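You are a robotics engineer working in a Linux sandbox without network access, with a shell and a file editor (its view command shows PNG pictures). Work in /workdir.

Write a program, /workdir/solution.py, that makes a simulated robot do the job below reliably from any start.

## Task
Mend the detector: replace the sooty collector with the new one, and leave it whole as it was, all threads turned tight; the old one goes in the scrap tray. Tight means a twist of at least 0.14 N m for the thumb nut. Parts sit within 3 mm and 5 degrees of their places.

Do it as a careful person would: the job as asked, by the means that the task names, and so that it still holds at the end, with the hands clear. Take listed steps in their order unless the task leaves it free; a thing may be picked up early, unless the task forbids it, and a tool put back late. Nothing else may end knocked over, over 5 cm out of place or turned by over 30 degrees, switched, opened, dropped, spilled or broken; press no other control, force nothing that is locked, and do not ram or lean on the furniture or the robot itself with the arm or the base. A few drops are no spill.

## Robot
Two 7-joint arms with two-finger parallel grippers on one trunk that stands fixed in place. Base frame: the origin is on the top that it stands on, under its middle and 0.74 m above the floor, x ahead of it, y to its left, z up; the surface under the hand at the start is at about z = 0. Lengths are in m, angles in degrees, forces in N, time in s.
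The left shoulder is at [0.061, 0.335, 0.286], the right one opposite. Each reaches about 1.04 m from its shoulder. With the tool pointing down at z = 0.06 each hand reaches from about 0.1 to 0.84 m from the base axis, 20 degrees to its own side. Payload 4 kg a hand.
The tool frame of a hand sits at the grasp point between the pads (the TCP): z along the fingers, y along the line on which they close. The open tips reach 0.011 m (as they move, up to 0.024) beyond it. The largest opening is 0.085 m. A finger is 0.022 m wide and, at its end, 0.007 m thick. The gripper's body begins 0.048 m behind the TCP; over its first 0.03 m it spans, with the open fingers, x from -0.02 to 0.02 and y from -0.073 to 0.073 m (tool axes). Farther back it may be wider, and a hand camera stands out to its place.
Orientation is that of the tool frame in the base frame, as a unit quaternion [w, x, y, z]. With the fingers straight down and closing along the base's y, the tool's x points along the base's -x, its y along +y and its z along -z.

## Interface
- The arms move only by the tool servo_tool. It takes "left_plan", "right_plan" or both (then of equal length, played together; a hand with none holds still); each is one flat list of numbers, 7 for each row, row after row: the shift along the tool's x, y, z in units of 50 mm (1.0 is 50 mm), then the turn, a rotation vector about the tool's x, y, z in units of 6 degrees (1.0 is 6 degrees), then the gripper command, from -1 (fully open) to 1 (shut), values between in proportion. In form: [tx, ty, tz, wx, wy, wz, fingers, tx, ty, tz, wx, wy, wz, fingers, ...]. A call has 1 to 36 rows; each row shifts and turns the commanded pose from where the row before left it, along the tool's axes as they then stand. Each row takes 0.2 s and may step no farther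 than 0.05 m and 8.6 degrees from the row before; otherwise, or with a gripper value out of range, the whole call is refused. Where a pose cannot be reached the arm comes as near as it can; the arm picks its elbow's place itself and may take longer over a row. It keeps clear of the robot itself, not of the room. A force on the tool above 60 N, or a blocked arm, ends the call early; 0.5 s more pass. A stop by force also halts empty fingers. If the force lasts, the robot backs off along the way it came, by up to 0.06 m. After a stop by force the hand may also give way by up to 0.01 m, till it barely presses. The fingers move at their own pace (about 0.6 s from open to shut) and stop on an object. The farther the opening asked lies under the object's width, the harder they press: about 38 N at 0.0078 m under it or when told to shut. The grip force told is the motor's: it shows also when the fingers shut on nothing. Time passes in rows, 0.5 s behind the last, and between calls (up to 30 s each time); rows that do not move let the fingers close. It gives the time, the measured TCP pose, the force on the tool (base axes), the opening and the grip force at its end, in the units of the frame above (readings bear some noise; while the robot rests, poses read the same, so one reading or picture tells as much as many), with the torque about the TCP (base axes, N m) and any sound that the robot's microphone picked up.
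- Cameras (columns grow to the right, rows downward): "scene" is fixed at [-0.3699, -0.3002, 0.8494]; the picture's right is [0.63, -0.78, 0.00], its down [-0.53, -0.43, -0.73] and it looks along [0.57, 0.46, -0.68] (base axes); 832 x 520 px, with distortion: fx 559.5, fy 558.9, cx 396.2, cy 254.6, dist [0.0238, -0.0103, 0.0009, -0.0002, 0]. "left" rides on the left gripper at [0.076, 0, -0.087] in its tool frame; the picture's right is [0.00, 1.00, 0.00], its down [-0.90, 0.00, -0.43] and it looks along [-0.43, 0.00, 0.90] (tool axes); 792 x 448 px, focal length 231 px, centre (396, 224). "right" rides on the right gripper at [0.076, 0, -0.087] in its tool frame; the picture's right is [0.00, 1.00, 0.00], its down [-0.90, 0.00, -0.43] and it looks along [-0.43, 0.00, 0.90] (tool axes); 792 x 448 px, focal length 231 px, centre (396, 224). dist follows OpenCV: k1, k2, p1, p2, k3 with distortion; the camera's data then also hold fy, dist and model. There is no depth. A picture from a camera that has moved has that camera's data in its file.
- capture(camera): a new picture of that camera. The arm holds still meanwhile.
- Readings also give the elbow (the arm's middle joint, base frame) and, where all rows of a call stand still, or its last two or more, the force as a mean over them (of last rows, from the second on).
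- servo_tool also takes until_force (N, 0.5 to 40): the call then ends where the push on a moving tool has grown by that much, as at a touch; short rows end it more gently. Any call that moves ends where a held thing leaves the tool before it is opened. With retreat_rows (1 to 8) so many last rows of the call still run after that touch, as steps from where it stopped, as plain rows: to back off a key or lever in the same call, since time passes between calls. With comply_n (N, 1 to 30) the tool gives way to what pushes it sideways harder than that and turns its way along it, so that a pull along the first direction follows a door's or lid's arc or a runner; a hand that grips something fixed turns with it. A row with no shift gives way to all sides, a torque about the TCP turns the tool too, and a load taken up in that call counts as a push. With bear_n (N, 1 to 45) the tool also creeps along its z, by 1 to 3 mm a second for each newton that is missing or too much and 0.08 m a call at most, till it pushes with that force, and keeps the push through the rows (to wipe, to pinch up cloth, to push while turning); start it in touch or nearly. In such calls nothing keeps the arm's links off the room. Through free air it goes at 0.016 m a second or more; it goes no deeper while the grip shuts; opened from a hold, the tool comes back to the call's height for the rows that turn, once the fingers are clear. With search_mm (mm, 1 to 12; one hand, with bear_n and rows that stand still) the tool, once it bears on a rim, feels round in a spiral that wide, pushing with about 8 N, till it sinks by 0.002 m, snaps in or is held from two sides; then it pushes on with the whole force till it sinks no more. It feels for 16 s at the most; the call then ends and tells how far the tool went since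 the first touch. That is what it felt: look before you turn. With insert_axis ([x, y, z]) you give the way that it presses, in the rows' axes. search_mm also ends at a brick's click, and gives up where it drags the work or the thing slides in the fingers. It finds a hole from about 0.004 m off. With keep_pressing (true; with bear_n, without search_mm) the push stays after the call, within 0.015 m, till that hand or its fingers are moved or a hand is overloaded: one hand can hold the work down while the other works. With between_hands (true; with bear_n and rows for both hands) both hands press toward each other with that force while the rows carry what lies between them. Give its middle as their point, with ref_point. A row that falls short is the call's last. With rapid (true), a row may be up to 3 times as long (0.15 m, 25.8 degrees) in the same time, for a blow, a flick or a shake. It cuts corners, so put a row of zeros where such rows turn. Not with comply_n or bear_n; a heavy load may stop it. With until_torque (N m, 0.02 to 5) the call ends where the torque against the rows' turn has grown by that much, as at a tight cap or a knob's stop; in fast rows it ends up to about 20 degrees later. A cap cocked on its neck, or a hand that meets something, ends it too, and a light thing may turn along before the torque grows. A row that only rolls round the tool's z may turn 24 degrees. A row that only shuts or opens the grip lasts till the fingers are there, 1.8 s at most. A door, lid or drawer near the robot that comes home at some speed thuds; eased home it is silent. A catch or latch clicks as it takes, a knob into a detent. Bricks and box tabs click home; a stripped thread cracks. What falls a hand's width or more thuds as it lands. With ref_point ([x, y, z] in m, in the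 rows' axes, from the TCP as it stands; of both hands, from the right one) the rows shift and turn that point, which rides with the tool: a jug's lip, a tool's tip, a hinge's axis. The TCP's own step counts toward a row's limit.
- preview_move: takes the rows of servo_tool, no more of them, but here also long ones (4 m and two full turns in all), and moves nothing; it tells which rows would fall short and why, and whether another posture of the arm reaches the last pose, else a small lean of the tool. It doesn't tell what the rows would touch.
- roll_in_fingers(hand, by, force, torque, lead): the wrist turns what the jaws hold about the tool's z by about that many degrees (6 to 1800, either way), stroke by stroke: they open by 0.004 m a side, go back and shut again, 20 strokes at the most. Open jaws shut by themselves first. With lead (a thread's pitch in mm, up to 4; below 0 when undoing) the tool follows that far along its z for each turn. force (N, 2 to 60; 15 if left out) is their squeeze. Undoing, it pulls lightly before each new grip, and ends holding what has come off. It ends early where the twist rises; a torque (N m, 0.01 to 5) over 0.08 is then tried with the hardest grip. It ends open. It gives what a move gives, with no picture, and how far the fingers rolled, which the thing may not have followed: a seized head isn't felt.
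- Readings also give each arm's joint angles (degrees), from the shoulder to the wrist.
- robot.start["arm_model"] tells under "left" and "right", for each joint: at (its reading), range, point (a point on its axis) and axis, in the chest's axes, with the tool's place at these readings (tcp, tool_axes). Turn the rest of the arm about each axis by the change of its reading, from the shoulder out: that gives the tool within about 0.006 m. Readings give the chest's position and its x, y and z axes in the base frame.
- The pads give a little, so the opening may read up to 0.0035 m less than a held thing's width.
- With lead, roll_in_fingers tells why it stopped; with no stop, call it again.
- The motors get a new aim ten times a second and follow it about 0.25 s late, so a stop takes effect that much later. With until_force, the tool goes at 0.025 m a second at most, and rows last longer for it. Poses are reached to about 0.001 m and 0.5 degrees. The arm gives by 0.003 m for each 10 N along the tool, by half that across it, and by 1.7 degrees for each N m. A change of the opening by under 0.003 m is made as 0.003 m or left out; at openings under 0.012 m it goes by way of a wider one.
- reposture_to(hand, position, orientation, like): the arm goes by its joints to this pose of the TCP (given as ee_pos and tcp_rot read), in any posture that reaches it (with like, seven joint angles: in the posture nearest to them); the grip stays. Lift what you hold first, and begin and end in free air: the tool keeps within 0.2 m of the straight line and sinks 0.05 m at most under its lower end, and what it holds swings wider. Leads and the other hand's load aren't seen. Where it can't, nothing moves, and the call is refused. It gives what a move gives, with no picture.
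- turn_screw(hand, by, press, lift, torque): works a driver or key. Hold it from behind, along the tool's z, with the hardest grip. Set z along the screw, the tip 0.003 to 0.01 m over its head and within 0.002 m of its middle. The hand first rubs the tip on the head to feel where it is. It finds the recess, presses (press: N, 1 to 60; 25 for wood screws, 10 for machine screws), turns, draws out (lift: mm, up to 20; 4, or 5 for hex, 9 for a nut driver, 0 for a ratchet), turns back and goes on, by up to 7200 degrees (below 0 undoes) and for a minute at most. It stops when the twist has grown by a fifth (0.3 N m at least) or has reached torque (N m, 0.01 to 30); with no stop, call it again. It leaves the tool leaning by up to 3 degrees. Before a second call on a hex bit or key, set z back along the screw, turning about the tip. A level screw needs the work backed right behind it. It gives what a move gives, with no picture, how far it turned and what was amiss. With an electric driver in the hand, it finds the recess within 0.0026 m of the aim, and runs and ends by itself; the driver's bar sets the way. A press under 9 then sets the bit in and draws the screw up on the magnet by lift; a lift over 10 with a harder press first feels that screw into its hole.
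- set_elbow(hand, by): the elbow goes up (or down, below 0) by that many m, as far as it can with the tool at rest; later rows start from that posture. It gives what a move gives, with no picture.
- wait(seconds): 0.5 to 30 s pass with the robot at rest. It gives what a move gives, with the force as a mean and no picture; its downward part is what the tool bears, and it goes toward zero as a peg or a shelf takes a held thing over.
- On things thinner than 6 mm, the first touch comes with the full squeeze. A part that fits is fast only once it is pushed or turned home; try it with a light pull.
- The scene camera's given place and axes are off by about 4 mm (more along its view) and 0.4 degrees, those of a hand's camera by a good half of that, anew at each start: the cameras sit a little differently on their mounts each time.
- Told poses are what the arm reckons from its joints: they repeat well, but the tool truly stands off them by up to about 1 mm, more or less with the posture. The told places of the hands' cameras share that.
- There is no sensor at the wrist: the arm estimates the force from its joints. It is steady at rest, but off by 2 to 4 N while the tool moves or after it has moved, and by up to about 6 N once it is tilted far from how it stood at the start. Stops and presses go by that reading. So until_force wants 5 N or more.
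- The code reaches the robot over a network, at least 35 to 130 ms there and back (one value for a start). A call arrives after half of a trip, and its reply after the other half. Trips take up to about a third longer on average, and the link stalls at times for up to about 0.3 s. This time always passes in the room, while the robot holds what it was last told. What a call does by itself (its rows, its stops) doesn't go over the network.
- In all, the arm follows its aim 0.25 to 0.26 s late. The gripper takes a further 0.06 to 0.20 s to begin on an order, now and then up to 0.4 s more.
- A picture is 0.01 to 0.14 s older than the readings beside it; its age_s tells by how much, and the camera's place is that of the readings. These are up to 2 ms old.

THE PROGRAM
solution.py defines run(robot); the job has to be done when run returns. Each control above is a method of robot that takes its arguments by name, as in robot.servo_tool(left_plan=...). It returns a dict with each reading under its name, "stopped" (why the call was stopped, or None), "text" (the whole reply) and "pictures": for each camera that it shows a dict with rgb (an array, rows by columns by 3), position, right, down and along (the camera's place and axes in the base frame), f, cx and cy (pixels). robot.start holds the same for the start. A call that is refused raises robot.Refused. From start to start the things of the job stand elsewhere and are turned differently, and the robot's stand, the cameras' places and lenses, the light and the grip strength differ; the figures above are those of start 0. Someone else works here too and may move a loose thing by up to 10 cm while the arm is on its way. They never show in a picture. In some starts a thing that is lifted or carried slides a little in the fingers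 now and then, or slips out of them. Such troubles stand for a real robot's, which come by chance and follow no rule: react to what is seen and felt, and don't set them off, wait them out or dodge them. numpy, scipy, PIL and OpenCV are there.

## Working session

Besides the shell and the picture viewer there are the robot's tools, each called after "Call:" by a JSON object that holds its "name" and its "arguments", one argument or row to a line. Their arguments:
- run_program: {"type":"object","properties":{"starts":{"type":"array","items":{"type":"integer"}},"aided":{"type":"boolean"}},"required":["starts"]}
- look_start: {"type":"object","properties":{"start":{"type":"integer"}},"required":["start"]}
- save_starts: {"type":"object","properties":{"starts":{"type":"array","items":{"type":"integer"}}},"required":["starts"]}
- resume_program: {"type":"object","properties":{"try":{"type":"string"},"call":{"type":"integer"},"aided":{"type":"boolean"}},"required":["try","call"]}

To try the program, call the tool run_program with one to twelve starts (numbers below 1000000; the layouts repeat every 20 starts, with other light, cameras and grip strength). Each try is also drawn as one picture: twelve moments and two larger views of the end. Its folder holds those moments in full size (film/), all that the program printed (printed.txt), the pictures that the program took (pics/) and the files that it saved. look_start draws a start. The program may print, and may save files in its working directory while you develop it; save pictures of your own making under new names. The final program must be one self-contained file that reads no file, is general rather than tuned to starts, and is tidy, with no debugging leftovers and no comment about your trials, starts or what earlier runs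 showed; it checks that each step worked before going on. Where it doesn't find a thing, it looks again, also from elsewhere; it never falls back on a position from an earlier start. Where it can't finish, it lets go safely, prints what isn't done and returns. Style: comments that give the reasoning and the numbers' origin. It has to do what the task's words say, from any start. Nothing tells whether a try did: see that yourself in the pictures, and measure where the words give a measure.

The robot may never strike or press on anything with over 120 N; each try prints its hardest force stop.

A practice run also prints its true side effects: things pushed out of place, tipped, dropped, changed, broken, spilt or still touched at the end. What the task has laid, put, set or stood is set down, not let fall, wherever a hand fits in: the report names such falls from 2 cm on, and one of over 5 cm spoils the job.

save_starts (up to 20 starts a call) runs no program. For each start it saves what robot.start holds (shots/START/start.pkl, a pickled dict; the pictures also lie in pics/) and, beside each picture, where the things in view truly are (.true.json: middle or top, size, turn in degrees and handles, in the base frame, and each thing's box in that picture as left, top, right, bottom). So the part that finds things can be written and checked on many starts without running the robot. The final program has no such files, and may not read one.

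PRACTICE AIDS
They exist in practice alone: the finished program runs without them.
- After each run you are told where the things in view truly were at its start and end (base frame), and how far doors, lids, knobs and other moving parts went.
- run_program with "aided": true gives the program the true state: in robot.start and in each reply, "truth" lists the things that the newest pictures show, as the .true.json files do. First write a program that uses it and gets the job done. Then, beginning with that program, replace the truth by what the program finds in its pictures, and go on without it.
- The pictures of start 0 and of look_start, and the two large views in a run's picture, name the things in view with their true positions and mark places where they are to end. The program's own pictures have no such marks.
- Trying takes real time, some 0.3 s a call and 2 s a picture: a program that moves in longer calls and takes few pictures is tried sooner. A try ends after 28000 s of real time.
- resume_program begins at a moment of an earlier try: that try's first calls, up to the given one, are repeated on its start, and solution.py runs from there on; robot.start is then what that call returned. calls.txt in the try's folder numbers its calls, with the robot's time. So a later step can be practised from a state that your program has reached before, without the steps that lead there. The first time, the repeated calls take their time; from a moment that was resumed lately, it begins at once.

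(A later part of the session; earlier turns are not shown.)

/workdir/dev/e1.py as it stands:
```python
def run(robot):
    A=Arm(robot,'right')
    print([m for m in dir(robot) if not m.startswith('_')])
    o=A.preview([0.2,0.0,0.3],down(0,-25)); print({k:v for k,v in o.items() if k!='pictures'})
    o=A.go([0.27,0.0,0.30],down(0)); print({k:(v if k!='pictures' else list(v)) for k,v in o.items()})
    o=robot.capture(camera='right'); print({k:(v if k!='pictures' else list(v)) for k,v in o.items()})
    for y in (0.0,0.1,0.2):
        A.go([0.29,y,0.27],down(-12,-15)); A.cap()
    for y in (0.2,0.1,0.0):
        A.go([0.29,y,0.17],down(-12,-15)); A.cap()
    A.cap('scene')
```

```bash
cd /workdir; cat src/c_vision.py
```

```text
# ------------------------------------------------------------------------------------------------
# Seeing. There is no depth, but the parts' shapes and the heights of what they rest on are known,
# so their edges are drawn into the picture for each place in question and compared with it.
# ------------------------------------------------------------------------------------------------

DARK = 0.4                      # the black gripper is less bright than this, with the table as 1
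GRAIN = 0.015                   # the slope a pixel, on that scale, up to which an edge may be grain
EDGE, BORE, FLAT = range(3)     # along a line of a part, a picture shows: an edge, a dark hole, no edge


class Patch:
    """A level grid of points around a centre; rows run along y, columns along x."""

    def __init__(self, centre, half, step):
        self.step = step
        n = int(np.ceil(half / step))
        self.origin = np.array(centre[:2], float) - n * step
        line = np.arange(2 * n + 1) * step
        self.xy = np.stack(np.meshgrid(line, line), axis=-1) + self.origin

    def at(self, z):
        return np.dstack([self.xy, np.full(self.xy.shape[:2], z)])

    def spots(self, *heights):
        return np.vstack([self.at(z).reshape(-1, 3) for z in heights])

    def lookup(self, grid, points):
        """The values of a grid over this patch at the nearest cells to these points."""
        cell = np.clip(np.rint((points[..., :2] - self.origin) / self.step), 0, len(grid) - 1).astype(int)
        return grid[cell[..., 1], cell[..., 0]]

    def disc(self, radius):
        size = 2 * int(round(radius / self.step)) + 1
        return cv2.getStructuringElement(cv2.MORPH_ELLIPSE, (size, size))


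class View:
    """A picture of the hand camera, taken with the TCP at `tcp`. `mount`, one array shared by all
    views, is how the camera truly sits against its told place: a shift and a rotation vector in the
    camera's axes, and a level shift in the base's."""

    def __init__(self, picture, tcp, mount, table_colour=None):
        rgb = picture["rgb"].astype(np.float32)
        # The grey table fills most of the upper half of a picture, so it sets white and exposure.
        self.table_colour = np.median(rgb[:220], axis=(0, 1)) if table_colour is None else table_colour
        self.rgb = rgb / self.table_colour.astype(np.float32)
        r, g, b = np.moveaxis(self.rgb, 2, 0)
        self.channels = {"grey": (r + g + b) / 3, "brass": (r + g) / 2 - b, "red": r - g, "warm": (r + g - b) / 2}
        grey = cv2.GaussianBlur(self.channels["grey"], (0, 0), 1.2)
        slope = np.hypot(cv2.Sobel(grey, cv2.CV_32F, 1, 0), cv2.Sobel(grey, cv2.CV_32F, 0, 1)) / 8
        tint = cv2.GaussianBlur(np.hypot(self.channels["brass"], self.channels["red"]), (0, 0), 1.5)
        # Shadows and sheen change the table by under 2 % a pixel.
        self.channels["plain"] = np.float32((slope < 0.02 * np.maximum(grey, 0.7)) & (tint < 0.15))
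        self.told = np.array(picture["position"], float)
        axes = np.array([picture["right"], picture["down"], picture["along"]]).T
        self.axes = Rotation.from_matrix(axes).as_matrix()
        self.focal, self.centre = picture["f"], np.array([picture["cx"], picture["cy"]])
        self.tcp, self.mount = tcp, mount

    @property
    def eye(self):
        return self.told + self.axes @ self.mount[:3] + [*self.mount[6:], 0.0]

    def project(self, points, shifts=None):
        """The pixels of points; with `shifts`, a row of pixels for each of these."""
        axes = self.axes @ Rotation.from_rotvec(self.mount[3:6]).as_matrix()
        q = (points - self.eye) @ axes
        if shifts is None:
            return q[..., :2] / np.maximum(q[..., 2:], 1e-3) * self.focal + self.centre
        x, y, z = np.float32(q.T[:, None]) + np.float32(shifts @ axes).T[..., None]
        scale = self.focal / np.maximum(z, 1e-3)
        return np.dstack([x * scale + float(self.centre[0]), y * scale + float(self.centre[1])])

    def sample(self, channel, points):
        """A channel at a 2-D array of points; NaN where they lie outside the picture."""
        uv = self.project(points).astype(np.float32)
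        return cv2.remap(self.channels[channel], uv[..., 0], uv[..., 1], cv2.INTER_CUBIC,
                         borderMode=cv2.BORDER_CONSTANT, borderValue=np.nan)

    def shows(self, points):
        """Whether these points fall in the picture and above the wedge that the gripper fills in it."""
        offsets = self.project(points) - self.centre
        wedge = 15 + 0.5 * np.maximum(np.abs(offsets[..., 0]) - 110, 0)
        return (np.abs(offsets) < self.centre).all(axis=-1) & (offsets[..., 1] < wedge)

    def pixel(self, point):
        """The width of a pixel at this point."""
        return float(np.linalg.norm(point - self.eye)) / self.focal

    @cached_property
    def yellow(self):
        """1 on brass, in light or shade."""
        _, g, b = np.moveaxis(self.rgb, 2, 0)
        return np.clip((g - b) / (g + b + 0.2) / 0.12 - 0.6, 0, 1)

    @cached_property
    def black(self):
        """Higher by 1 on soot than on the table beside it, in light or shade."""
        return np.clip(-np.log2(self.rgb.max(axis=2) + 0.05), 0, 2.2)

    @cached_property
    def detail(self):
        """1 on rims, glints and other fine detail; 0 where there are only grain and soft shadows."""
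        root = np.sqrt(self.channels["grey"])
        fine = np.abs(cv2.GaussianBlur(root, (0, 0), 0.8) - cv2.GaussianBlur(root, (0, 0), 1.6))
        fine = cv2.GaussianBlur(fine, (0, 0), 1.0)
        return np.float32(np.clip((fine - 1.5 * np.median(fine[:220])) / 0.005, 0, 1))

    @cached_property
    def edges(self):
        """Four numbers a pixel: the direction across an edge with its angle doubled, so that it is
        the same whichever side is brighter, and the plain direction toward the brighter side."""
        smooth = cv2.GaussianBlur(np.sqrt(self.rgb), (0, 0), 0.6)     # the root lifts dark parts
        dx, dy = (cv2.Sobel(smooth, cv2.CV_32F, *order) / 8 for order in ((1, 0), (0, 1)))
        doubled = np.dstack([(dx * dx - dy * dy).mean(axis=2), (2 * dx * dy).mean(axis=2)])
        slope = np.linalg.norm(doubled, axis=2, keepdims=True) ** 0.5
        # Against the steepest slope nearby only an edge's crest counts in full, and grain hardly at all.
        scale = cv2.dilate(slope, np.ones((3, 3)))[..., None] + GRAIN
        return np.float32(np.dstack([unit(doubled) * slope, dx.mean(axis=2), dy.mean(axis=2)]) / scale)


def outline(kind, eye, grown=0.0):
    """The lines of a round part, grown by so much, for an eye given in the part's own frame: points,
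    their tangents and their roles. A circle's tangents run anticlockwise as seen from the eye."""
    lines = []

    def circle(radius, h, role):
        out = heading(np.linspace(0, 360, 8 + int(radius / 0.0007), endpoint=False))
        lines.append((radius * out + h * UP, np.cross(UP, out) * np.sign(eye[2] - h), np.full(len(out), role)))

    (bore, _), (rim, _) = kind.rims
    circle(bore, kind.height, BORE)
    circle(kind.foot_bore, 0.0, BORE)
    if kind is NUT:
        circle(bore + 0.003, kind.height, FLAT)      # where it would show its collar if it stood on its head
        knurl = (kind.radius + grown) * heading(np.arange(0, 360, 10.0)) + (kind.height - 0.005) * UP
        lines.append((knurl, np.tile(UP, (len(knurl), 1)), np.full(len(knurl), EDGE)))
    for radius, low, high in np.add(kind.sections, (grown, -grown, grown)):
        circle(radius, low, EDGE)
        circle(radius, high, EDGE)
        if np.linalg.norm(unit(eye)[:2]) > 0.35:     # its sides, unless it is seen end on
            along = np.outer(np.arange(low + 0.002, high, 0.003), UP)
            for side in np.outer((-radius, radius), unit(np.cross(UP, eye))):
                lines.append((side + along, np.tile(UP, (len(along), 1)), np.full(len(along), EDGE)))
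    return [np.concatenate(column) for column in zip(*lines)]


def pierces(kind, points, eye, grown, start=-1.0):
    """Whether the lines from these points to the eye, from `start` on, pass through the grown part."""
    ways, hit = unit(eye - points) + 1e-9, False
    nearest = -(points * ways)[:, :2].sum(axis=1) / (ways * ways)[:, :2].sum(axis=1)
    for radius, *ends in np.add(kind.sections, (grown, -grown, grown)):
        enter, leave = np.sort((ends - points[:, 2:]) / ways[:, 2:]).T.clip(start)
        closest = points + nearest.clip(enter, leave)[:, None] * ways
        hit |= (enter < leave) & (np.hypot(*closest.T[:2]) < radius)
    return hit


def match(view, kind, spots, yaw, tilt):
    """For each of these spots, which lie close together: how well a part resting there would match,
    from 0 (as by chance) to about 1 (sharp edges along its lines, a dark bore, the right colour)."""
    middle, axes = spots.mean(axis=0), turn(yaw, tilt)
    foot = kind.resting(middle, yaw, tilt)[:3]
    eye, pixel = (view.eye - foot) @ axes, view.pixel(foot)

    def seen(image, points):
        uv = view.project(points @ axes.T + foot, spots - middle)
        return cv2.remap(image, uv[..., 0], uv[..., 1], cv2.INTER_LINEAR)

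    lines = outline(kind, eye)
    points, tangents, roles = (column[~pierces(kind, lines[0], eye, -0.0002, 0.001)] for column in lines)
    here, ahead = (view.project((points + step * tangents) @ axes.T + foot) for step in (0, 0.001))
    across = unit(ahead - here)[:, ::-1] * [-1, 1]
    doubled = np.c_[across[:, 0] ** 2 - across[:, 1] ** 2, 2 * across.prod(axis=1)]
    wanted = np.c_[doubled * (1.0 * (roles == EDGE) - (roles == FLAT))[:, None], across * (roles == BORE)[:, None]]
    scores = seen(view.edges, points).reshape(len(spots), -1) @ np.float32(wanted.ravel()) / np.sum(roles != FLAT)
    if kind is CHIMNEY:
        # Its polished sides have faint edges, but it bears a yellow band.
        out = heading(np.arange(0, 360, 20.0))
        facing = kind.radius * out[out @ unit(eye) > 0.4]
        if len(facing):
            scores += 0.35 * seen(view.yellow, np.vstack([facing + 0.012 * UP, facing + 0.019 * UP])).mean(axis=1) - 0.1
    if kind.skin:
        # Its skin has to fill the silhouette evenly and end there; clutter gets about 0.15 for that.
        mask, halo = getattr(view, kind.skin), pixel * (7 if kind.skin == "detail" else 2)
        inner, outer = (outline(kind, eye, grown)[0][::2] for grown in (-min(0.75 * halo, 0.003), halo))
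        values = seen(mask, inner)
        inside = np.maximum(values.mean(axis=1) - 0.5 * values.std(axis=1), 0)
        outside = seen(mask, outer[~pierces(kind, outer, eye, 0.7 * halo)]).mean(axis=1)
        scores = (scores + 0.4 * (np.clip(inside - outside, 0, 1) ** 2 - 0.15)) * np.minimum(2 * inside, 1)
    return scores


def best_places(views, kind, spots, attitudes, count=1):
    """The (score, place) that match all the views best, at least 0.015 apart."""
    tiles = np.unique(np.floor((spots - spots.min(axis=0)) / 0.05), axis=0, return_inverse=True)[1].ravel()
    scores = np.zeros((len(spots), len(attitudes)))
    for tile in np.unique(tiles):
        for column, attitude in enumerate(attitudes):
            scores[tiles == tile, column] = np.mean(
                [match(view, kind, spots[tiles == tile], *attitude) for view in views], axis=0)
    found = []
    for _ in range(count):
        row, column = np.unravel_index(scores.argmax(), scores.shape)
        found.append((float(scores[row, column]), kind.resting(spots[row], *attitudes[column])))
        scores[np.linalg.norm(spots - spots[row], axis=1) < 0.015] = -1
    return found


def refine(views, kind, place):
    """Follow a rough match uphill to the best (score, place) nearby. A tilt at which the part would
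    have to lean on something must match better by 0.06, as much as chance gains from that freedom."""

    def best_near(place, attitudes):
        spot = kind.spot(place)
        return best_places(views, kind, Patch(spot, 0.003, 0.001).spots(spot[2]), attitudes)[0]

    yaw, tilt = place[3:]
    resting = leaning = best_near(place, [(yaw + d, tilt) for d in (range(-9, 10, 3) if tilt % 180 else [0])])
    for step in (12, 12, 6):
        axes = turn(*leaning[1][3:])
        x, y, z = np.transpose([axes @ turn(way, step)[:, 2] for way in range(0, 360, 60)])
        tilted = best_near(leaning[1], np.degrees([np.arctan2(y, x), np.arccos(z.clip(-1, 1))]).T)
        leaning = max(leaning, tilted, key=itemgetter(0))
    if tilt in kind.tilts and abs(leaning[1][4] - tilt) < 13:      # the jaws take that much in their stride
        return max(resting[0], leaning[0] - 0.06), resting[1]
    odd = min(abs(leaning[1][4] - tilt) for tilt in kind.tilts) > 4
    resting = (resting[0] - 0.06 * (tilt not in kind.tilts), resting[1])
    return max(resting, (leaning[0] - 0.06 if odd else -1, leaning[1]), key=itemgetter(0))


def find_rectangle(mask, patch, size):
    """Where a rectangle is best filled by the mask and clear of it all round: (score, point, yaw)."""
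    border = 0.012
    local = Patch((0, 0), np.hypot(*size) / 2 + 2 * border, patch.step).xy
    best = (-1.0, None, None)
    for yaw in np.arange(0, 180, 4.0):
        outside = (np.abs(local @ turn(yaw)[:2, :2]) - size / 2).max(axis=-1)
        inner, outer = outside < 0, (outside > border / 2) & (outside < 1.5 * border)
        kernel = (inner / inner.sum() - outer / outer.sum()).astype(np.float32)
        score = cv2.filter2D(mask.astype(np.float32), -1, kernel, borderType=cv2.BORDER_CONSTANT)
        cell = np.unravel_index(score.argmax(), score.shape)
        if score[cell] > best[0]:
            best = (float(score[cell]), patch.xy[cell], yaw)
    return best


def tinted(view, patch, z, channel, sign):
    """1 where the plane at height z is strongly coloured (blue plate, red tray), else 0;
    a half where the black gripper or the picture's border hides it."""
    points = patch.at(z)
    grey, tint = (np.nan_to_num(view.sample(name, points)) for name in ("grey", channel))
    return np.where(sign * tint > 0.6 * grey + 0.05, 1.0, np.where(grey < DARK, 0.5, 0.0))


def locate(views, kind, spots, count=1):
    """The likeliest (score, place, kind) of a part that rests on one of these spots in any of its ways."""
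    low, high = spots.min(axis=0), spots.max(axis=0)
    if not kind.length:
        # From afar the rims are 8 pixels in radius, and 10 degrees move them by little over one.
        step = 20.0 if (high - low)[:2].max() > 0.1 else 10.0
        tilts = kind.tilts + kind.propped
        attitudes = [(yaw, tilt) for tilt in tilts for yaw in (np.arange(0, 360, step) if tilt % 180 else [0.0])]
        return [(*refine(views, kind, place), kind) for _, place in best_places(views, kind, spots, attitudes, count)]
    patch, found = Patch((low + high) / 2, (high - low)[:2].max() / 2 + 0.09, 0.003), []
    for kind, z in [(PLATE, z) for z in np.unique(spots[:, 2])] + [(EDGEWISE, 0.0)]:
        # From any side, its footprint is what shows blue both near its foot and near its top.
        blue = [[tinted(view, patch, z + h, "brass", -1) for h in (0.003, kind.height - 0.002)] for view in views]
        score, point, yaw = find_rectangle(np.min(blue, axis=1).mean(axis=0), patch, kind.size)
        found.append((0.7 * score, np.array([*point, z, yaw, 0.0]), kind))     # on the scale of the other scores
    return [max(found, key=itemgetter(0))]


def top_edges(kind, view, place):
    """The edges by which an upright part is measured: points, outward normals and signs."""
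    top = place[2] + kind.height
    if kind.rims:
        normals = heading(np.arange(0, 360, 7.5))
        points = [raised(place[:3], top) + radius * normals for radius, sign in kind.rims if sign]
        signs = np.repeat([sign for _, sign in kind.rims if sign], len(normals))
        return np.vstack(points), np.tile(normals, (len(points), 1)), signs
    points, normals = [], []
    for quarter, count in enumerate((10, 24, 10, 24)):
        normal, along = heading(place[3] + 90.0 * quarter), heading(place[3] + 90.0 * quarter + 90)
        out, length = np.roll(kind.size, quarter) / 2
        middle = place[:3] + out * normal
        # The plate's sides are blue too: where one faces the camera, blue ends at its lower edge.
        middle[2] = place[2] if normal @ (view.eye - middle) > 0 else top
        points.append(middle + np.linspace(-0.9, 0.9, count)[:, None] * length * along)
        normals.append(np.tile(normal, (count, 1)))
    return np.vstack(points), np.vstack(normals), np.ones(68)


class Edges:
    """The picture's edges next to those of a part's top, looked for within `reach` across them."""

    def __init__(self, view, kind, place, reach):
        self.view, self.kind = view, kind
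        points, normals, self.signs = top_edges(kind, view, place)
        step, margin = 0.0001, 8
        offsets = np.arange(-round(reach / step) - margin, round(reach / step) + margin + 1) * step
        profiles = view.sample(kind.channel, points[:, None] + offsets[:, None] * normals[:, None])
        slopes = np.nan_to_num(ndimage.gaussian_filter1d(profiles, 3, axis=1, order=1, mode="nearest"))
        slopes = (slopes * self.signs[:, None])[:, margin:-margin]
        best = slopes.argmax(axis=1)
        found = points + offsets[best + margin, None] * normals
        self.pixels = view.project(found)
        self.across = unit(view.project(found + step * np.cross(UP, normals)) - self.pixels)[:, ::-1] * [1, -1]
        self.outward = np.sign(((view.project(found + step * normals) - self.pixels) * self.across).sum(axis=1))
        # An edge counts in full from 8 % of the table's brightness a pixel; grain makes about 2 %.
        contrast = slopes.max(axis=1) / step * view.pixel(points[0])
        self.weights = np.clip(contrast / 0.08, 0, 1) * ((best > 0) & (best < slopes.shape[1] - 1))

    def misses(self, place, bloom):
        """In pixels. Blur makes bright faces look wider all round, by `bloom` pixels."""
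        drawn = self.view.project(top_edges(self.kind, self.view, place)[0])
        return ((drawn - self.pixels) * self.across).sum(axis=1) - bloom * self.signs * self.outward

    def residuals(self, place, bloom):
        """Damped beyond a third of a pixel, so that stray edges pull no harder than good ones."""
        misses = self.misses(place, bloom)
        return self.weights * misses / np.sqrt(1 + np.abs(misses) / 0.3)

    def agreement(self, place, bloom):
        return float(np.mean(self.weights * (np.abs(self.misses(place, bloom)) < 0.7)))


def on_rims(view, kind, place):
    """The place within 0.002 at which a round part's rims show best. Contrast counts only up to a
    point, so that a faint whole circle beats a glint on the chamfer beside it."""
    points, normals, signs = top_edges(kind, view, place)
    shifts, across = Patch((0, 0), 0.002, 0.0002).spots(0.0), 0.6 * view.pixel(points[0]) * normals
    outer, inner = (view.sample(kind.channel, points + shifts[:, None] + side * across) for side in (1, -1))
    contrast = np.nan_to_num(outer - inner) * signs
    return np.r_[place[:3] + shifts[(contrast / (np.abs(contrast) + 0.1)).mean(axis=1).argmax()], place[3:]]


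def fit(views, kind, place):
    """Refine an upright part's place on the edges of its top; also gives the share that agree.
    One view can't tell height from distance, so the height is set free only with several."""
    start = np.array([*(on_rims(views[-1], kind, place) if kind.rims else place)[:4], 0.0])
    doubt = np.array([0.02, 0.02, 0.001 if len(views) > 1 else 0.00001, 20.0, 0.3])
    x = start
    for reach in (0.001, 0.001) if kind.rims else (0.006, 0.003, 0.0012):
        edges = [Edges(view, kind, x, reach) for view in views]
        x = least_squares(lambda v: np.concatenate([e.residuals(v, v[4]) for e in edges] + [(v - start) / doubt]),
                          x, x_scale=doubt).x
    return np.r_[x[:4], 0.0], float(np.mean([e.agreement(x, x[4]) for e in edges]))


def stray(view, kind, believed, lowest):
    """How far from its believed place an upright part shows, if it may be up to 0.012 higher or
    `lowest` lower. The camera looks at a slant, so a change of height shows as two thirds as much."""
    if kind is PLATE:
        place, agree = fit([view], kind, believed)
        return apart(place, believed) if agree > 0.5 else np.inf
    top = believed[2] + kind.height
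    spots = Patch(believed, 0.004, 0.001).spots(*(top - 0.001 + np.arange(-lowest, 0.012, 0.002)))
    ray = best_places([view], kind.lid, spots, [(0.0, 0.0)])[0][1][:3] + kind.height * UP - view.eye
    # The point at the believed height that lies in the same line of sight.
    guess = np.r_[(view.eye + ray * (top - view.eye[2]) / ray[2])[:2], believed[2:]]
    return apart(fit([view], kind, guess)[0], believed)


def calibrate(views, centre, yaw):
    """Fit the camera's mount together with the places of both nuts and the chimney.

    Turning the hand about the vertical shows the mount's sideways error; the studs' known
    distance gives the scale and with it the camera's height. Returns the three points and the
    share of edges that agree.
    """
    kinds, mount = (NUT, NUT, CHIMNEY), views[0].mount
    # The camera rides on the hand, so what doesn't turn of its told distance from the TCP is an error.
    terms = np.vstack([np.c_[view.axes, -np.eye(3, 2)] for view in views])
    mount[6:] = np.linalg.lstsq(terms, np.ravel([view.told - view.tcp for view in views]), rcond=None)[0][3:]
    points = [centre + side * STUD_OFFSET * heading(yaw)[:2] for side in (-1, 1, 0)]
    # Each picture alone first, as the raw mount may be off by more than an edge search reaches.
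    edges = []
    for view in views:
        for kind, point in zip(kinds, points):
            spots = Patch(point, 0.012, 0.001).spots(kind.seat + kind.height - 0.001)
            guess = best_places([view], kind.lid, spots, [(0.0, 0.0)])[0][1]
            edges.append(Edges(view, kind, fit([view], kind, guess)[0], 0.0012))

    def places(x):
        mount[:6] = x[:6]
        return [np.array([*x[6 + 2 * i:8 + 2 * i], kind.seat, 0]) for i, kind in enumerate(kinds)] * len(views)

    def residuals(x):
        span = np.linalg.norm(x[6:8] - x[8:10]) - 2 * STUD_OFFSET
        priors = np.r_[x[:3] / 0.004, x[3:6] / 0.005, span / 0.00005, x[12] / 0.3]
        return np.concatenate([e.residuals(place, x[12]) for e, place in zip(edges, places(x))] + [priors])

    x = least_squares(residuals, np.r_[mount[:6], np.ravel(points), 0], x_scale=np.r_[np.full(12, 0.001), 0.3]).x
    agree = np.mean([e.agreement(place, x[12]) for e, place in zip(edges, places(x))])
    return x[6:12].reshape(3, 2), float(agree)


def bare_table(view, patch, seed):
    """Where the picture shows plain grey table that hangs together with the cells in `seed`."""
    plain = np.uint8(np.nan_to_num(view.sample("plain", patch.at(0.0))) > 0.5)
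    # Opening cuts the narrow necks through which the table would leak into other pale faces.
    _, labels = cv2.connectedComponents(cv2.morphologyEx(plain, cv2.MORPH_OPEN, patch.disc(0.010)))
    return np.isin(labels, np.unique(labels[seed])) & (labels > 0)


def vanished(view, kind, place):
    """Whether the picture shows plain table, and not the gripper, where an upright part's top should be."""
    points = top_edges(kind, view, place)[0][None]
    return np.mean((view.sample("plain", points) > 0.5) & (view.sample("grey", points) > DARK)) > 0.9
```

```bash
cd /workdir; cat /tmp/e1.py | head -30; cat /tmp/show.sh; cat dev/sum.sh; cat dev/shim.py; ls dev; ls runs 2>/dev/null | tail -20; ls
```

```text
import re
def sub(f,a,b,cnt=1):
    s=open(f).read(); assert s.count(a)>=1,(f,a); assert cnt!=1 or s.count(a)==1,(f,a,s.count(a)); open(f,'w').write(s.replace(a,b))
B,C,D,E,F,G=[f'/workdir/src/{n}.py' for n in ('b_parts','c_vision','d_hand','e_bench','f_grasp','g_job')]
A='/workdir/src/a_head.py'
show () 
{ 
    awk -v a=$2 -v b=$3 '{ if ($1+0>0) n=$1+0; if (n>=a && n<=b) print }' runs/$1/log.txt | grep -v "= locate\|> take\|= fit\|= feel\|= leads -> ()" | cut -c1-${W:-150}
}
#!/bin/bash
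# sum.sh RUN : searches, replies, low elbows
for d in /workdir/runs/$1_start*; do f=$d/log.txt; echo "$(basename $d): $(grep '> search' $f | tail -n +2 | awk '{printf "%s:%s_%s ", $1,$5,$6}') | low $(grep 'LOW elbow' $f | tail -1 | awk '{print $1,$5,$6,$7}') raised $(grep -c 'ELBOW raised' $f) | fitFalse $(grep -c 'fit_on -> False' $f) | sweeps $(grep 'sweep ->' $f | awk '{printf "%d ",$NF}')"; grep "reply" $f | grep -v "torque\|twist" | cut -c1-150 | head -6; done


# ---- development shim ----
import time as _time, traceback as _tb, pickle as _pk
_LOG=open('log.txt','w'); _STATE={}
def _fmt(x):
    if isinstance(x,Option): return f'O({x.cost:.1f} {_fmt(x.pose)} t{x.tilt:.0f} g{x.gap*1000:.0f}{" ROUGH" if x.rough else ""})'
    if isinstance(x,Part): return x.name
    if isinstance(x,Kind): return f'K{x.width}'
    if isinstance(x,np.ndarray):
        if x.size>8: return f'arr{x.shape}'
        return '['+' '.join(f'{v:.4f}' if i<3 and abs(v)<1 else f'{v:.1f}' for i,v in enumerate(x.ravel()))+']'
    if isinstance(x,float): return f'{x:.3f}'
    if isinstance(x,View): return 'V'
    if isinstance(x,(list,tuple)):
        return f'list{len(x)}' if len(x)>5 else '('+' '.join(_fmt(v) for v in x)+')'
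    if callable(x): return 'f'
    return str(x)[:90]
def _log(*a): _LOG.write(f"{_STATE.get('n',0)} t={_STATE.get('t',0):.0f} "+'  '*_STATE.get('d',0)+' '.join(_fmt(x) for x in a)+'\n'); _LOG.flush()
def _truth(name=None):
    out=[]
    for t in _STATE.get('truth',[]):
        if t['name'] in('leaflet',) or 'centre' not in t: continue
        if name is None or t['name'].split()[-1] in name and (not name.endswith('collector') or t['name']==name): out.append(f"{t['name'][:5]}{t['centre']}y{t.get('yaw')}t{t.get('tilt')}")
    return ' '.join(out)
def _wrap(owner,name,before=False,after=None,args=True):
    f=globals()[name] if owner is None else getattr(owner,name)
    def g(*a,**k):
        shown=(a if owner is None else a[1:]) if args else ()
        if before: _log('>',name,*shown)
        _STATE['d']=_STATE.get('d',0)+before; c=_time.process_time()
        try: o=f(*a,**k)
        except (Lost,Failure) as e:
            _STATE['d']-=before; _log('!',name,type(e).__name__,str(e)); raise
        _STATE['d']-=before; c=_time.process_time()-c
        if not before or o is not None or after: _log('<' if before else '=',name,*(() if before else shown),'->',o,*(after(*a) if after else ()),f'cpu{c:.0f}' if c>3 and not before else '')
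        return o
    if owner is None: globals()[name]=g
    else: setattr(owner,name,g)
_T=lambda name:'\n          T '+_truth(name) if _STATE.get('truth') else ''
class _S(str): pass
_fmt0=_fmt
def _fmt(x): return x if isinstance(x,_S) else _fmt0(x)
for _n in('confirm','search','carry','take','park','unscrew','tighten','fit_on','scrapped','withdraw','sweep'): _wrap(Job,_n,True)
_wrap(Job,'approach',args=False)
_wrap(Job,'leads',args=False)
_wrap(Job,'pitch_for_tray')
_wrap(Job,'find_tray',args=False,after=lambda s,*a:(s.bench.tray,))
_wrap(Job,'sight',args=False,after=lambda s,p,*a:(p,p.place,_S(_T(p.name))))
_wrap(Job,'reach_for',args=False,after=lambda s,p,*a:(p,p.place))
_wrap(Job,'grip',args=False,after=lambda s,p,*a:(s.hand.opening*1000,s.load.foot,s.load.pitch,s.load.tilt,s.load.exact))
_wrap(Job,'set_down',after=lambda s,*a:(s.hand.pose,))
_wrap(Job,'load_stray',after=lambda s,*a:(s.load.place(s.hand.pose),_S(_T(s.load.part.name))))
_stray=stray
def stray(*a):
    o=_stray(*a); _log('stray mm',float(o*1000),a[1],a[3]); return o
for _n in('locate','fit','calibrate'): _wrap(None,_n,args=False)
_wrap(Hand,'feel',after=lambda s,*a:(s.pose[2]*1000,))
_wrap(Hand,'twist',after=lambda s,*a:(s.stopped or '',s.opening*1000,_STATE.get('moment')))
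_steps=Job.steps
def _steps2(self):
    def mk(name,step):
        def g():
            _STATE['d']=0; _log('STEP',name); _LOG.write('          T '+_truth()+'\n')
            try: step()
            except (Failure,Lost): raise
            except Exception: _LOG.write(_tb.format_exc()); print(_tb.format_exc()[-700:]); raise
        return g
    return [(n,mk(n,s)) for n,s in _steps(self)]
Job.steps=_steps2
_LOOKS=[]
_look=Hand.look
def _look2(self,*a,**k):
    v=_look(self,*a,**k); _LOOKS.append(dict(told=v.told,mount=v.mount,colour=v.table_colour,truth=_STATE.get('truth'),pose=self.pose.copy(),opening=self.opening,n=_STATE['n'])); return v
Hand.look=_look2
class _Robot:
    def __init__(s,r): s._r=r; s.start=r.start; s.Refused=r.Refused
    def __getattr__(s,k):
        f=getattr(s._r,k)
        def g(**kw):
            _STATE['n']=_STATE.get('n',0)+1
            try: o=f(**kw)
            except s.Refused as e: _log('   refused',k,str(e)); raise
            if 'time_s' in o: _STATE['t']=o['time_s']
            if k=='set_elbow': _log('   ELBOW raised',_STATE.get('el'),o[kw['hand']+'_elbow'],o[kw['hand']+'_ee_pos'])
            _STATE['el']=min([o[d+'_elbow'] for d in('left','right') if d+'_elbow' in o] or [_STATE.get('el')],key=lambda e:e[2])
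            if _STATE['el'] and _STATE['el'][2]<_STATE.get('low',0.46): _STATE['low']=_STATE['el'][2]-0.01; _log('   LOW elbow',_STATE['el'])
            if o.get('truth'): _STATE['truth']=o['truth']
            for d in('left','right'):
                if d+'_plan' in kw and d+'_moment' in o: _STATE['moment']=o[d+'_moment']
            extra=[l[:200] for l in o['text'].split('\n') if l and not l.startswith(('left_','right_','chest','time','hardest','stops so')) and 'joints allow' not in l]
            if k=='preview_move':
                if 'fall short' in o['text']: _log('   preview',o['text'][:90].replace('\n',' '),o['text'][90:180].replace('\n',' '))
            elif k!='capture' and extra and not (len(extra)==1 and ('the force on the tool changed' in extra[0])): _LOG.write(f"{_STATE['n']}    reply {extra}\n")
            return o
        return g
_run=run
def run(robot):
    try: _run(_Robot(robot))
    except Exception: _LOG.write(_tb.format_exc()); print(_tb.format_exc()[-700:])
    _LOG.write('END T '+_truth()+'\n'); _LOG.close(); _pk.dump(_LOOKS,open('looks.pkl','wb'))
base.py
data.py
dead.py
drop.py
e1.py
e10.py
e11.py
e12.py
e13.py
e14.py
e15.py
e16.py
e17.py
e18.py
e2.py
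e3.py
e4.py
e5.py
e6.py
e7.py
e8.py
e9.py
evalA.py
evalL.py
leadset.py
lg.sh
mkset.py
mock.py
mock_old.py
mont.py
reachmap.py
resume.py
shim.py
shim_old.py
strays.py
sum.sh
util.py
v1.py
v2.py
vis.py
045_start221
045_start224
045_start226
045_start227
046_start300
046_start301
046_start302
046_start303
046_start305
046_start306
046_start307
046_start310
046_start312
046_start315
046_start316
046_start319
047_start307
047_start310
047_start315
047_start316
__pycache__
build.sh
dev
pics
runs
shots
solution.py
src
src_old
start0
```

```bash
cd /workdir; . /tmp/show.sh; W=190 show 047_start310 700 1000 | grep -v "twist\|   preview" | tail -30; echo; grep -n "preview" runs/047_start310/log.txt | tail -4 | cut -c1-230; tail -5 runs/047_start310/calls.txt | cut -c1-200
```

```text
703 t=1125     = reach_for -> (O(0.0 [0.0024 0.1872 0.0265 -180.1 0.0] t0 g40) True) second thumb nut [0.0022 0.1871 -0.0000 -180.1 0.0] cpu3
705 t=1127     = grip -> None 21.200 [0.0001 0.0000 0.0260] -0.229 0.000 True 
706 t=1129   > sweep [0.1379 0.2353]
708 t=1129   < sweep -> ([0.1379 0.2353 0.1165 -151.6 0.0] 70.500) 
708 t=1129   > fit_on [0.1379 0.2353 0.0960] ((0 -151.606))
710 t=1135     = approach -> O(0.0 [0.1379 0.2353 0.1290 -151.6 -0.2] t0 g40) 
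712 t=1136     stray mm 0.172 K0.0216 0.011
712 t=1136     = load_stray 0.011 -> 0.000 [0.1377 0.2358 0.1187 -151.8 0.2] 
          T thumb[0.138, 0.235, 0.127]y-18.0t2 thumb[0.138, 0.135, 0.097]y0.0t0 
717 t=1141     stray mm 0.498 K0.0216 0
717 t=1141     = load_stray 0 -> 0.000 [0.1375 0.2354 0.0951 -151.8 -0.2] 
          T thumb[0.138, 0.235, 0.103]y-17.0t0 thumb[0.138, 0.135, 0.097]y0.0t0 
717 t=1141   < fit_on -> True 
717 t=1141   > tighten second thumb nut [0.1379 0.2353 0.1165 -151.6 0.0] 70.500 0.000
718    reply ['stopped in row 4 (right hand): the torque grew by the amount asked; the commanded pose is now the measured one']
782    reply ['stopped in row 3 (right hand): the torque grew by the amount asked; the commanded pose is now the measured one']
842    reply ['stopped in row 4 (right hand): the torque grew by the amount asked; the commanded pose is now the measured one']
846    reply ['stopped in row 2 (right hand): the torque grew by the amount asked; the commanded pose is now the measured one']
850    reply ['stopped in row 4 (right hand): the torque grew by the amount asked; the commanded pose is now the measured one']
879 t=1376     stray mm 0.237 K0.0216 0.002
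881    reply ['right hand out of reach, approached as far as the arm can: row 2 (row 2: the arm would meet the other arm; short by 0.025 m and 0.0 degrees)']
881 t=1378   < tighten -> True 
881 t=1378 STEP tightening the first nut
          T new c[0.139, 0.185, 0.07]y127.0t0 detec[0.138, 0.185, 0.083]y-180.0t0 clamp[0.139, 0.186, 0.085]y-90.0t0 thumb[0.138, 0.235, 0.097]y-99.0t0 thumb[0.138, 0.135, 0.097]y0.0t0 sooty
881 t=1378 > sweep [0.1379 0.1353 0.0900 90.0 0.0]
995 t=1378 ! sweep Failure there is no room to turn a thumb nut
995 t=1378 > withdraw
997    reply ['right hand out of reach, approached as far as the arm can: row 1 (row 1: the arm would meet the other arm; short by 0.005 m and 0.0 degrees)']
END T new c[0.139, 0.185, 0.07]y127.0t0 detec[0.138, 0.185, 0.083]y-180.0t0 clamp[0.139, 0.186, 0.085]y-90.0t0 thumb[0.138, 0.235, 0.097]y-99.0t0 thumb[0.138, 0.135, 0.097]y0.0t0 sooty[0.18,

669:992 t=1378      preview right hand would fall short: row 1, 2 (row 1: the arm would meet the other arm; short by 0 .053 m and 0.0 degrees; another posture of the arm reaches the last pose)
670:993 t=1378      preview right hand would fall short: row 1, 2 (row 1: the arm would meet the other arm; short by 0 .053 m and 0.0 degrees; another posture of the arm reaches the last pose)
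671:994 t=1378      preview right hand would fall short: row 1, 2 (row 1: the arm would meet the other arm; short by 0 .053 m and 0.0 degrees; another posture of the arm reaches the last pose)
672:995 t=1378      preview right hand would fall short: row 1, 2 (row 1: the arm would meet the other arm; short by 0 .053 m and 0.0 degrees; another posture of the arm reaches the last pose)
993 1389.7 s preview_move
994 1389.8 s preview_move
995 1389.9 s preview_move
996 1391.1 s servo_tool
997 1392.2 s servo_tool
```

```bash
cd /workdir; cat dev/mock.py | head -120
```

```text
# planning-only mock: real survey pictures, ideal sensing afterwards
import sys,pickle,glob,time,traceback; sys.path.insert(0,'/workdir/dev')
from util import *
import importlib.util
src=''.join(open(f).read() for f in sorted(glob.glob('/workdir/src/[a-g]_*.py')))
open('/tmp/sol_mock.py','w').write(src)
spec=importlib.util.spec_from_file_location('sol_mock','/tmp/sol_mock.py'); S=importlib.util.module_from_spec(spec); sys.modules['sol_mock']=S; spec.loader.exec_module(S)
from scipy.spatial.transform import Rotation as Rot
class Arm:
    def __init__(s,m,chest):
        s.at=np.radians(m['at']); s.P=np.array(m['point'])+chest; s.A=np.array(m['axis']); s.A/=np.linalg.norm(s.A,axis=1)[:,None]
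        s.t=np.array(m['tcp'])+chest; s.R=Rot.from_matrix(np.array(m['tool_axes']).T).as_matrix(); s.lim=np.radians(m['range']); s.q=s.at.copy()
    def fk(s,q):
        R=np.eye(3); t=np.zeros(3); P=[];A=[]
        for i in range(7):
            P.append(R@s.P[i]+t); A.append(R@s.A[i])
            r=Rot.from_rotvec(s.A[i]*(q[i]-s.at[i])).as_matrix(); t=R@(s.P[i]-r@s.P[i])+t; R=R@r
        return R@s.t+t,R@s.R,np.array(P),np.array(A)
    def ik(s,q,p,R):
        q=q.copy(); q[2]*=0.7; free=[0,1,3,4,5,6]
        for it in range(25):
            t,r,P,A=s.fk(q); e=np.r_[p-t,0.3*Rot.from_matrix(R@r.T).as_rotvec()]
            if np.linalg.norm(e)<3e-4: break
            J=np.vstack([np.cross(A,t-P).T,0.3*A.T])[:,free]
            dq=J.T@np.linalg.solve(J@J.T+1e-5*np.eye(6),e); dq*=min(1,0.3/max(abs(dq).max(),1e-9))
            q[free]+=dq; q=np.clip(q,s.lim[:,0],s.lim[:,1])
        return q,np.linalg.norm(e)<2e-3
class Robot:
    class Refused(Exception): pass
    def __init__(s,n,P):
        s.start=pickle.load(open(f'/workdir/shots/{n}/start.pkl','rb')); s.P=P; s.k=0; s.st={k:v for k,v in s.start.items()}
        s.arm={d:Arm(s.start['arm_model'][d],np.array(s.start['chest position'])) for d in('left','right')}
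        s.pose={d:(np.array(s.start[d+'_ee_pos']),Rot.from_quat(np.roll(s.start[d+'_tcp_rot'],-1)).as_matrix()) for d in('left','right')}
        s.width=0.02; s.previews=0; s.bad=0; s.rows=0
    def _run(s,kw,commit):
        d='left' if 'left_plan' in kw else 'right'; rows=np.array(kw[d+'_plan']).reshape(-1,7); p,R=s.pose[d]; q=s.arm[d].q; ok=True
        if len(rows)>36: raise s.Refused('rows')
        for r in rows:
            if commit:
                assert np.linalg.norm(r[:3])<=1.0001,r
                assert np.linalg.norm(r[3:6])<=8.6/6 or (np.abs(r[[0,1,2,3,4]]).max()<1e-9 and abs(r[5])<=4.0001),r
            p=p+R@r[:3]*0.05; R=R@Rot.from_rotvec(r[3:6]*6,degrees=True).as_matrix()
            if np.abs(r[:6]).max()>0: q,good=s.arm[d].ik(q,p,R); ok&=good
            if not ok and not commit: s.why=(p.round(3).tolist(),np.degrees(q).round().tolist()); break
        if commit:
            s.rows+=len(rows)+2.5
            if not ok: print('   !! fell short',p.round(3),np.degrees(q).round())
            s.pose[d]=(p,R); s.arm[d].q=q
            s.st.update({d+'_ee_pos':list(p),d+'_tcp_rot':list(np.roll(Rot.from_matrix(R).as_quat(),1)),d+'_joint angles':list(np.degrees(q)),d+'_opening':s.width if rows[-1,6]==1 else (1-rows[-1,6])*0.0425})
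        return ok
    def servo_tool(s,**kw): s._run(kw,True); return dict(s.st,stopped=None,text='')
    def reposture_to(s,**kw): return dict(s.st,stopped=None,text='')
    def set_elbow(s,**kw): return dict(s.st,stopped=None,text='')
    def wait(s,seconds): return dict(s.st,stopped=None,text='')
    def preview_move(s,**kw):
        ok=s._run(kw,False); s.previews+=1; s.bad+=not ok; (print('      pv',s.why) if V and not ok else None); return {'text':'ok' if ok else 'would fall short'}
    def capture(s,camera):
        p=s.P[s.k] if s.k<len(s.P) else s.P[0]; s.k+=1; return {'pictures':{camera:p}}
def survey_pics(n):
    for run in sorted(glob.glob(f'/workdir/runs/*_start{n}'),reverse=True):
        k=int(os.path.basename(run)[:3])
        if k>=18 and k not in (25,26,27) and 'STEP setup' not in (open(run+'/log.txt').read(300) if os.path.exists(run+'/log.txt') else ''):
            P=pics(os.path.basename(run))
            if len(P)>=5: return P[:5]
        if k==16: P=pics(os.path.basename(run)); return [P[0]]+P[-4:]
def make(n,verbose=True):
    P=survey_pics(n)
    if P is None: return None,None
    r=Robot(n,P); job=S.Job(r)
    def sight(part,views,spots,*a):
        if part.name=='new collector' and not part.seated and not job.load and not hasattr(job,'done'):
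            if S.apart(part.place,NEW[n])>0.015: print('   wrong lead',part.place.round(3)); return False
            part.place=np.array([*NEW[n],0,0,0.]); job.done=1
        return True
    job.sight=sight
    return r,job
def play(n,verbose=True,alter=None):
    r,job=make(n)
    if job is None: return
    saved=S.fit,S.vanished; t0=time.time()
    ap=job.approach
    def approach(*a,**k):
        p=ap(*a,**k)
        if verbose: print('     ->',None if p is None else (round(p.cost,1),p.pose.round(3).tolist(),p.tilt))
        return p
    job.approach=approach
    try:
        for i,(name,step) in enumerate(job.steps()):
            if verbose: print('  ',name)
            if alter: alter(i,job)
            step()
            if i==0:
                S.fit=lambda views,kind,place,**k:(np.array(place),1.0); S.vanished=lambda *a:False
                job.find_tray=lambda view=None:None
                patch_after_survey(r,job)
        print(n,'OK',f'sim {r.rows*0.2:.0f}s previews {r.previews} bad {r.bad} cpu {time.time()-t0:.0f}',job.parked)
    except S.Failure as e: print(n,'FAIL',name,e)
    finally: S.fit,S.vanished=saved
    return job
def patch_after_survey(r,job):
    g=job.grip; job.parked=[]
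    def grip(part,*a): r.width=part.kind.width; return g(part,*a)
    job.grip=grip
    sd=job.set_down
    def set_down(pose):
        part=job.load.part; sd(pose); job.parked.append((part.name[:7],*part.place[:2].round(2).tolist())+((int(part.place[4]),) if part.place[4] else ()))
    job.set_down=set_down
    sw=job.sweep
    def sweep(p):
        o=sw(p); print('     sweep',o[0].round(3),o[1]) if V else None; r.width=0.0216; return o
    job.sweep=sweep
    feel=job.hand.feel
    def f(z,force=6,step=0.003,over=None):
        if job.load and z<job.hand.pose[2] and over is not None: feel(over[2],force,step,over); return True
        return feel(z,force,step,over)
    job.hand.feel=f
    def tighten(nut,pose,span,ease=0): job.hand.twist(span); job.hand.wind_back(pose,0.03); job.back_off(S.NUT); return True
    job.tighten=tighten
    job.load_stray=lambda low:0.0; job.load_is_down=lambda:True
V=False
```

```bash
cd /workdir; ls runs/047_start310 runs/047_start310/film | head -30; grep -n "preview" runs/047_start310/log.txt | awk -F: '$1>540' | cut -c1-200 | head -8
```

```text
runs/047_start310:
calls.txt
film
film.png
log.txt
looks.pkl
pics
printed.txt
solution.py

runs/047_start310/film:
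00_0s.png
01_61s.png
02_107s.png
03_156s.png
04_219s.png
05_344s.png
06_471s.png
07_720s.png
08_845s.png
09_987s.png
10_1216s.png
11_1392s.png
559:882 t=1378      preview right hand would fall short: row 1, 2 (row 1: the arm would meet the other arm; short by 0 .053 m and 0.0 degrees; another posture of the arm reaches the last pose)
560:883 t=1378      preview right hand would fall short: row 1, 2 (row 1: the arm would meet the other arm; short by 0 .053 m and 0.0 degrees; another posture of the arm reaches the last pose)
561:884 t=1378      preview right hand would fall short: row 1, 2 (row 1: the arm would meet the other arm; short by 0 .053 m and 0.0 degrees; another posture of the arm reaches the last pose)
562:885 t=1378      preview right hand would fall short: row 1, 2 (row 1: the arm would meet the other arm; short by 0 .053 m and 0.0 degrees; another posture of the arm reaches the last pose)
563:886 t=1378      preview right hand would fall short: row 1, 2 (row 1: the arm would meet the other arm; short by 0 .053 m and 0.0 degrees; another posture of the arm reaches the last pose)
564:887 t=1378      preview right hand would fall short: row 1, 2 (row 1: the arm would meet the other arm; short by 0 .053 m and 0.0 degrees; another posture of the arm reaches the last pose)
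565:888 t=1378      preview right hand would fall short: row 1, 2 (row 1: the arm would meet the other arm; short by 0 .053 m and 0.0 degrees; another posture of the arm reaches the last pose)
566:889 t=1378      preview right hand would fall short: row 1, 2 (row 1: the arm would meet the other arm; short by 0 .053 m and 0.0 degrees; another posture of the arm reaches the last pose)
```

```bash
cd /workdir; cat dev/resume.py; cat dev/drop.py | head -80
```

```text
# resume.py run call part  -> /tmp/res.py : rebuilds the job's state from the truth, then recovers that part
import sys,pickle,re,numpy as np
run,call,which=sys.argv[1],int(sys.argv[2]),sys.argv[3]
L=[l for l in pickle.load(open(f'/workdir/runs/{run}/looks.pkl','rb')) if l['n']<=call+14]
n=int(run.split('start')[1]); side='left' if n%20==19 else 'right'
m=pickle.load(open(f'/workdir/shots/{n%20}/start.pkl','rb'))['arm_model'][side]
known={}; nuts=[]
for l in L:
    N=[t for t in l['truth'] or [] if t['name']=='thumb nut']
    if len(N)==2: nuts=N
    for t in l['truth'] or []:
        if 'centre' in t and not (t['name']=='insulator ring' and abs(t['centre'][2]-0.049)<0.002): known[t['name']]=t
        if t['name']=='detector chimney' and 'c0' not in known: known['c0']=t['centre']
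c0=known['c0']
P={k:(known[v]['centre'],known[v]['yaw']) if v in known else ([*c0[:2],0.07],0) for k,v in dict(plate='clamp plate',chimney='detector chimney',ring='insulator ring',old='sooty collector',new='new collector').items()}
for i,t in enumerate(sorted(nuts,key=lambda t:t['centre'][2])): P[f'nut{i}']=(t['centre'],0)
print(P)
open('/tmp/res.py','w').write(f'''

def _res_steps(self):
    def setup():
        hand=self.hand; hand.mount[:]={np.round(L[-1]['mount'],6).tolist()}; hand.table_colour=np.array({L[-1]['colour'].tolist()},np.float32)
        hand.set_opening(0.06); hand.feel(max(hand.pose[2],0.2),20,0.02)
        hand.move(raised(hand.pose,0.33),np.r_[SURVEY[:3],360*round(hand.pose[3]/360),0]); top=hand.look()
        b=self.bench=Bench(np.array({c0[:2]}),90.0); b.pipes=b.pipes_on({1 if side=='left' else -1})
        kinds = {{"first thumb nut": NUT, "second thumb nut": NUT, "clamp plate": PLATE, "chimney": CHIMNEY,"insulator ring": RING, "sooty collector": SOOTY,"new collector":COLLECTOR}}
        b.parts=[Part(k,n,np.zeros(5)) for n,k in kinds.items()]
        *self.nuts, self.plate, self.chimney, self.ring, self.old, self.new = b.parts
        get=lambda name:self.nuts[int(name[-1])] if name.startswith('nut') else getattr(self,name)
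        for name,(c,yaw) in {P}.items():
            p=get(name)
            if c[2]>0.06: self.seat(p,np.array(c))
            else: p.place=np.array([*c[:2],0,yaw,0.]); p.seated=False
        self.find_tray([top]); b.map_table(top); self.lost=get({which!r}); self.search(self.lost)
    def deliver():
        if self.load.tilt or not self.load.exact: return False
        _log('RECOVERED',self.lost,_S(_T(self.lost.name))); self.park(); return True
    return [('setup',setup),('recover',lambda:self.carry(self.lost,deliver))]
_steps=_res_steps
_init=Hand.__init__
def _init2(self,robot,side):
    robot.start.setdefault('arm_model',{{side:{{'axis':{np.array(m['axis']).tolist()},'tool_axes':{np.array(m['tool_axes']).tolist()}}}}})
    _init(self,robot,side)
Hand.__init__=_init2
''')


# ---- drop test ----
_RNG=np.random.default_rng(int(_time.time()*1000)%100000)
def _drop_test(job,part,count):
    left=[count]
    def deliver():
        if job.load.tilt or (not job.load.exact and left[0]<count): return False
        _log('RECOVERED',part,_S(_T(part.name)))
        if not left[0]:
            job.park(); return True
        left[0]-=1; hand=job.hand
        for _ in range(20):
            a=heading(_RNG.uniform(0,360)); p=np.r_[job.bench.centre,0]+a*_RNG.uniform(0.04,0.10)
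            if p[0]<0.06 and job.side=='right' or p[0]>0.08 and job.side=='left': continue
            if job.approach([Option(0,job.load.pose(raised(p,0.115),y)) for y in yaws(0,30)],0.0) and job.clearance().of(hand_points(0.05),hand.pose+np.r_[a*0.04,0,0])>=0.004: break
        hand.holding=False; hand.fingers=1-2*(hand.opening+0.006)/0.085
        hand.play(hand.rows_through([hand.pose+np.r_[a*0.02*k,0,0] for k in (1,2)]))
        hand.set_opening(None); _log('DROPPED',part,hand.pose)
        raise Lost
    try: job.carry(part,deliver)
    except Failure as e:
        _log('DROPFAIL',str(e),_S(_T(part.name))); print('DROPFAIL',part.name,e); job.withdraw()
        if part in job.bench.parts and 'find' in str(e): job.bench.parts.remove(part)
def _drop_steps(self):
    L=[('survey',self.survey)]
    for name,count in _PLAN:
        get=lambda name=name:self.nuts[int(name[-1])] if name.startswith('nut') else getattr(self,name)
        if count:
            L+=[(f'drop {name}',lambda get=get:_drop_test(self,get(),1) if get() in self.bench.parts else None)]*count
        else: L.append((f'off {name}',lambda get=get:self.carry(get())))
    return L
_steps=_drop_steps
```

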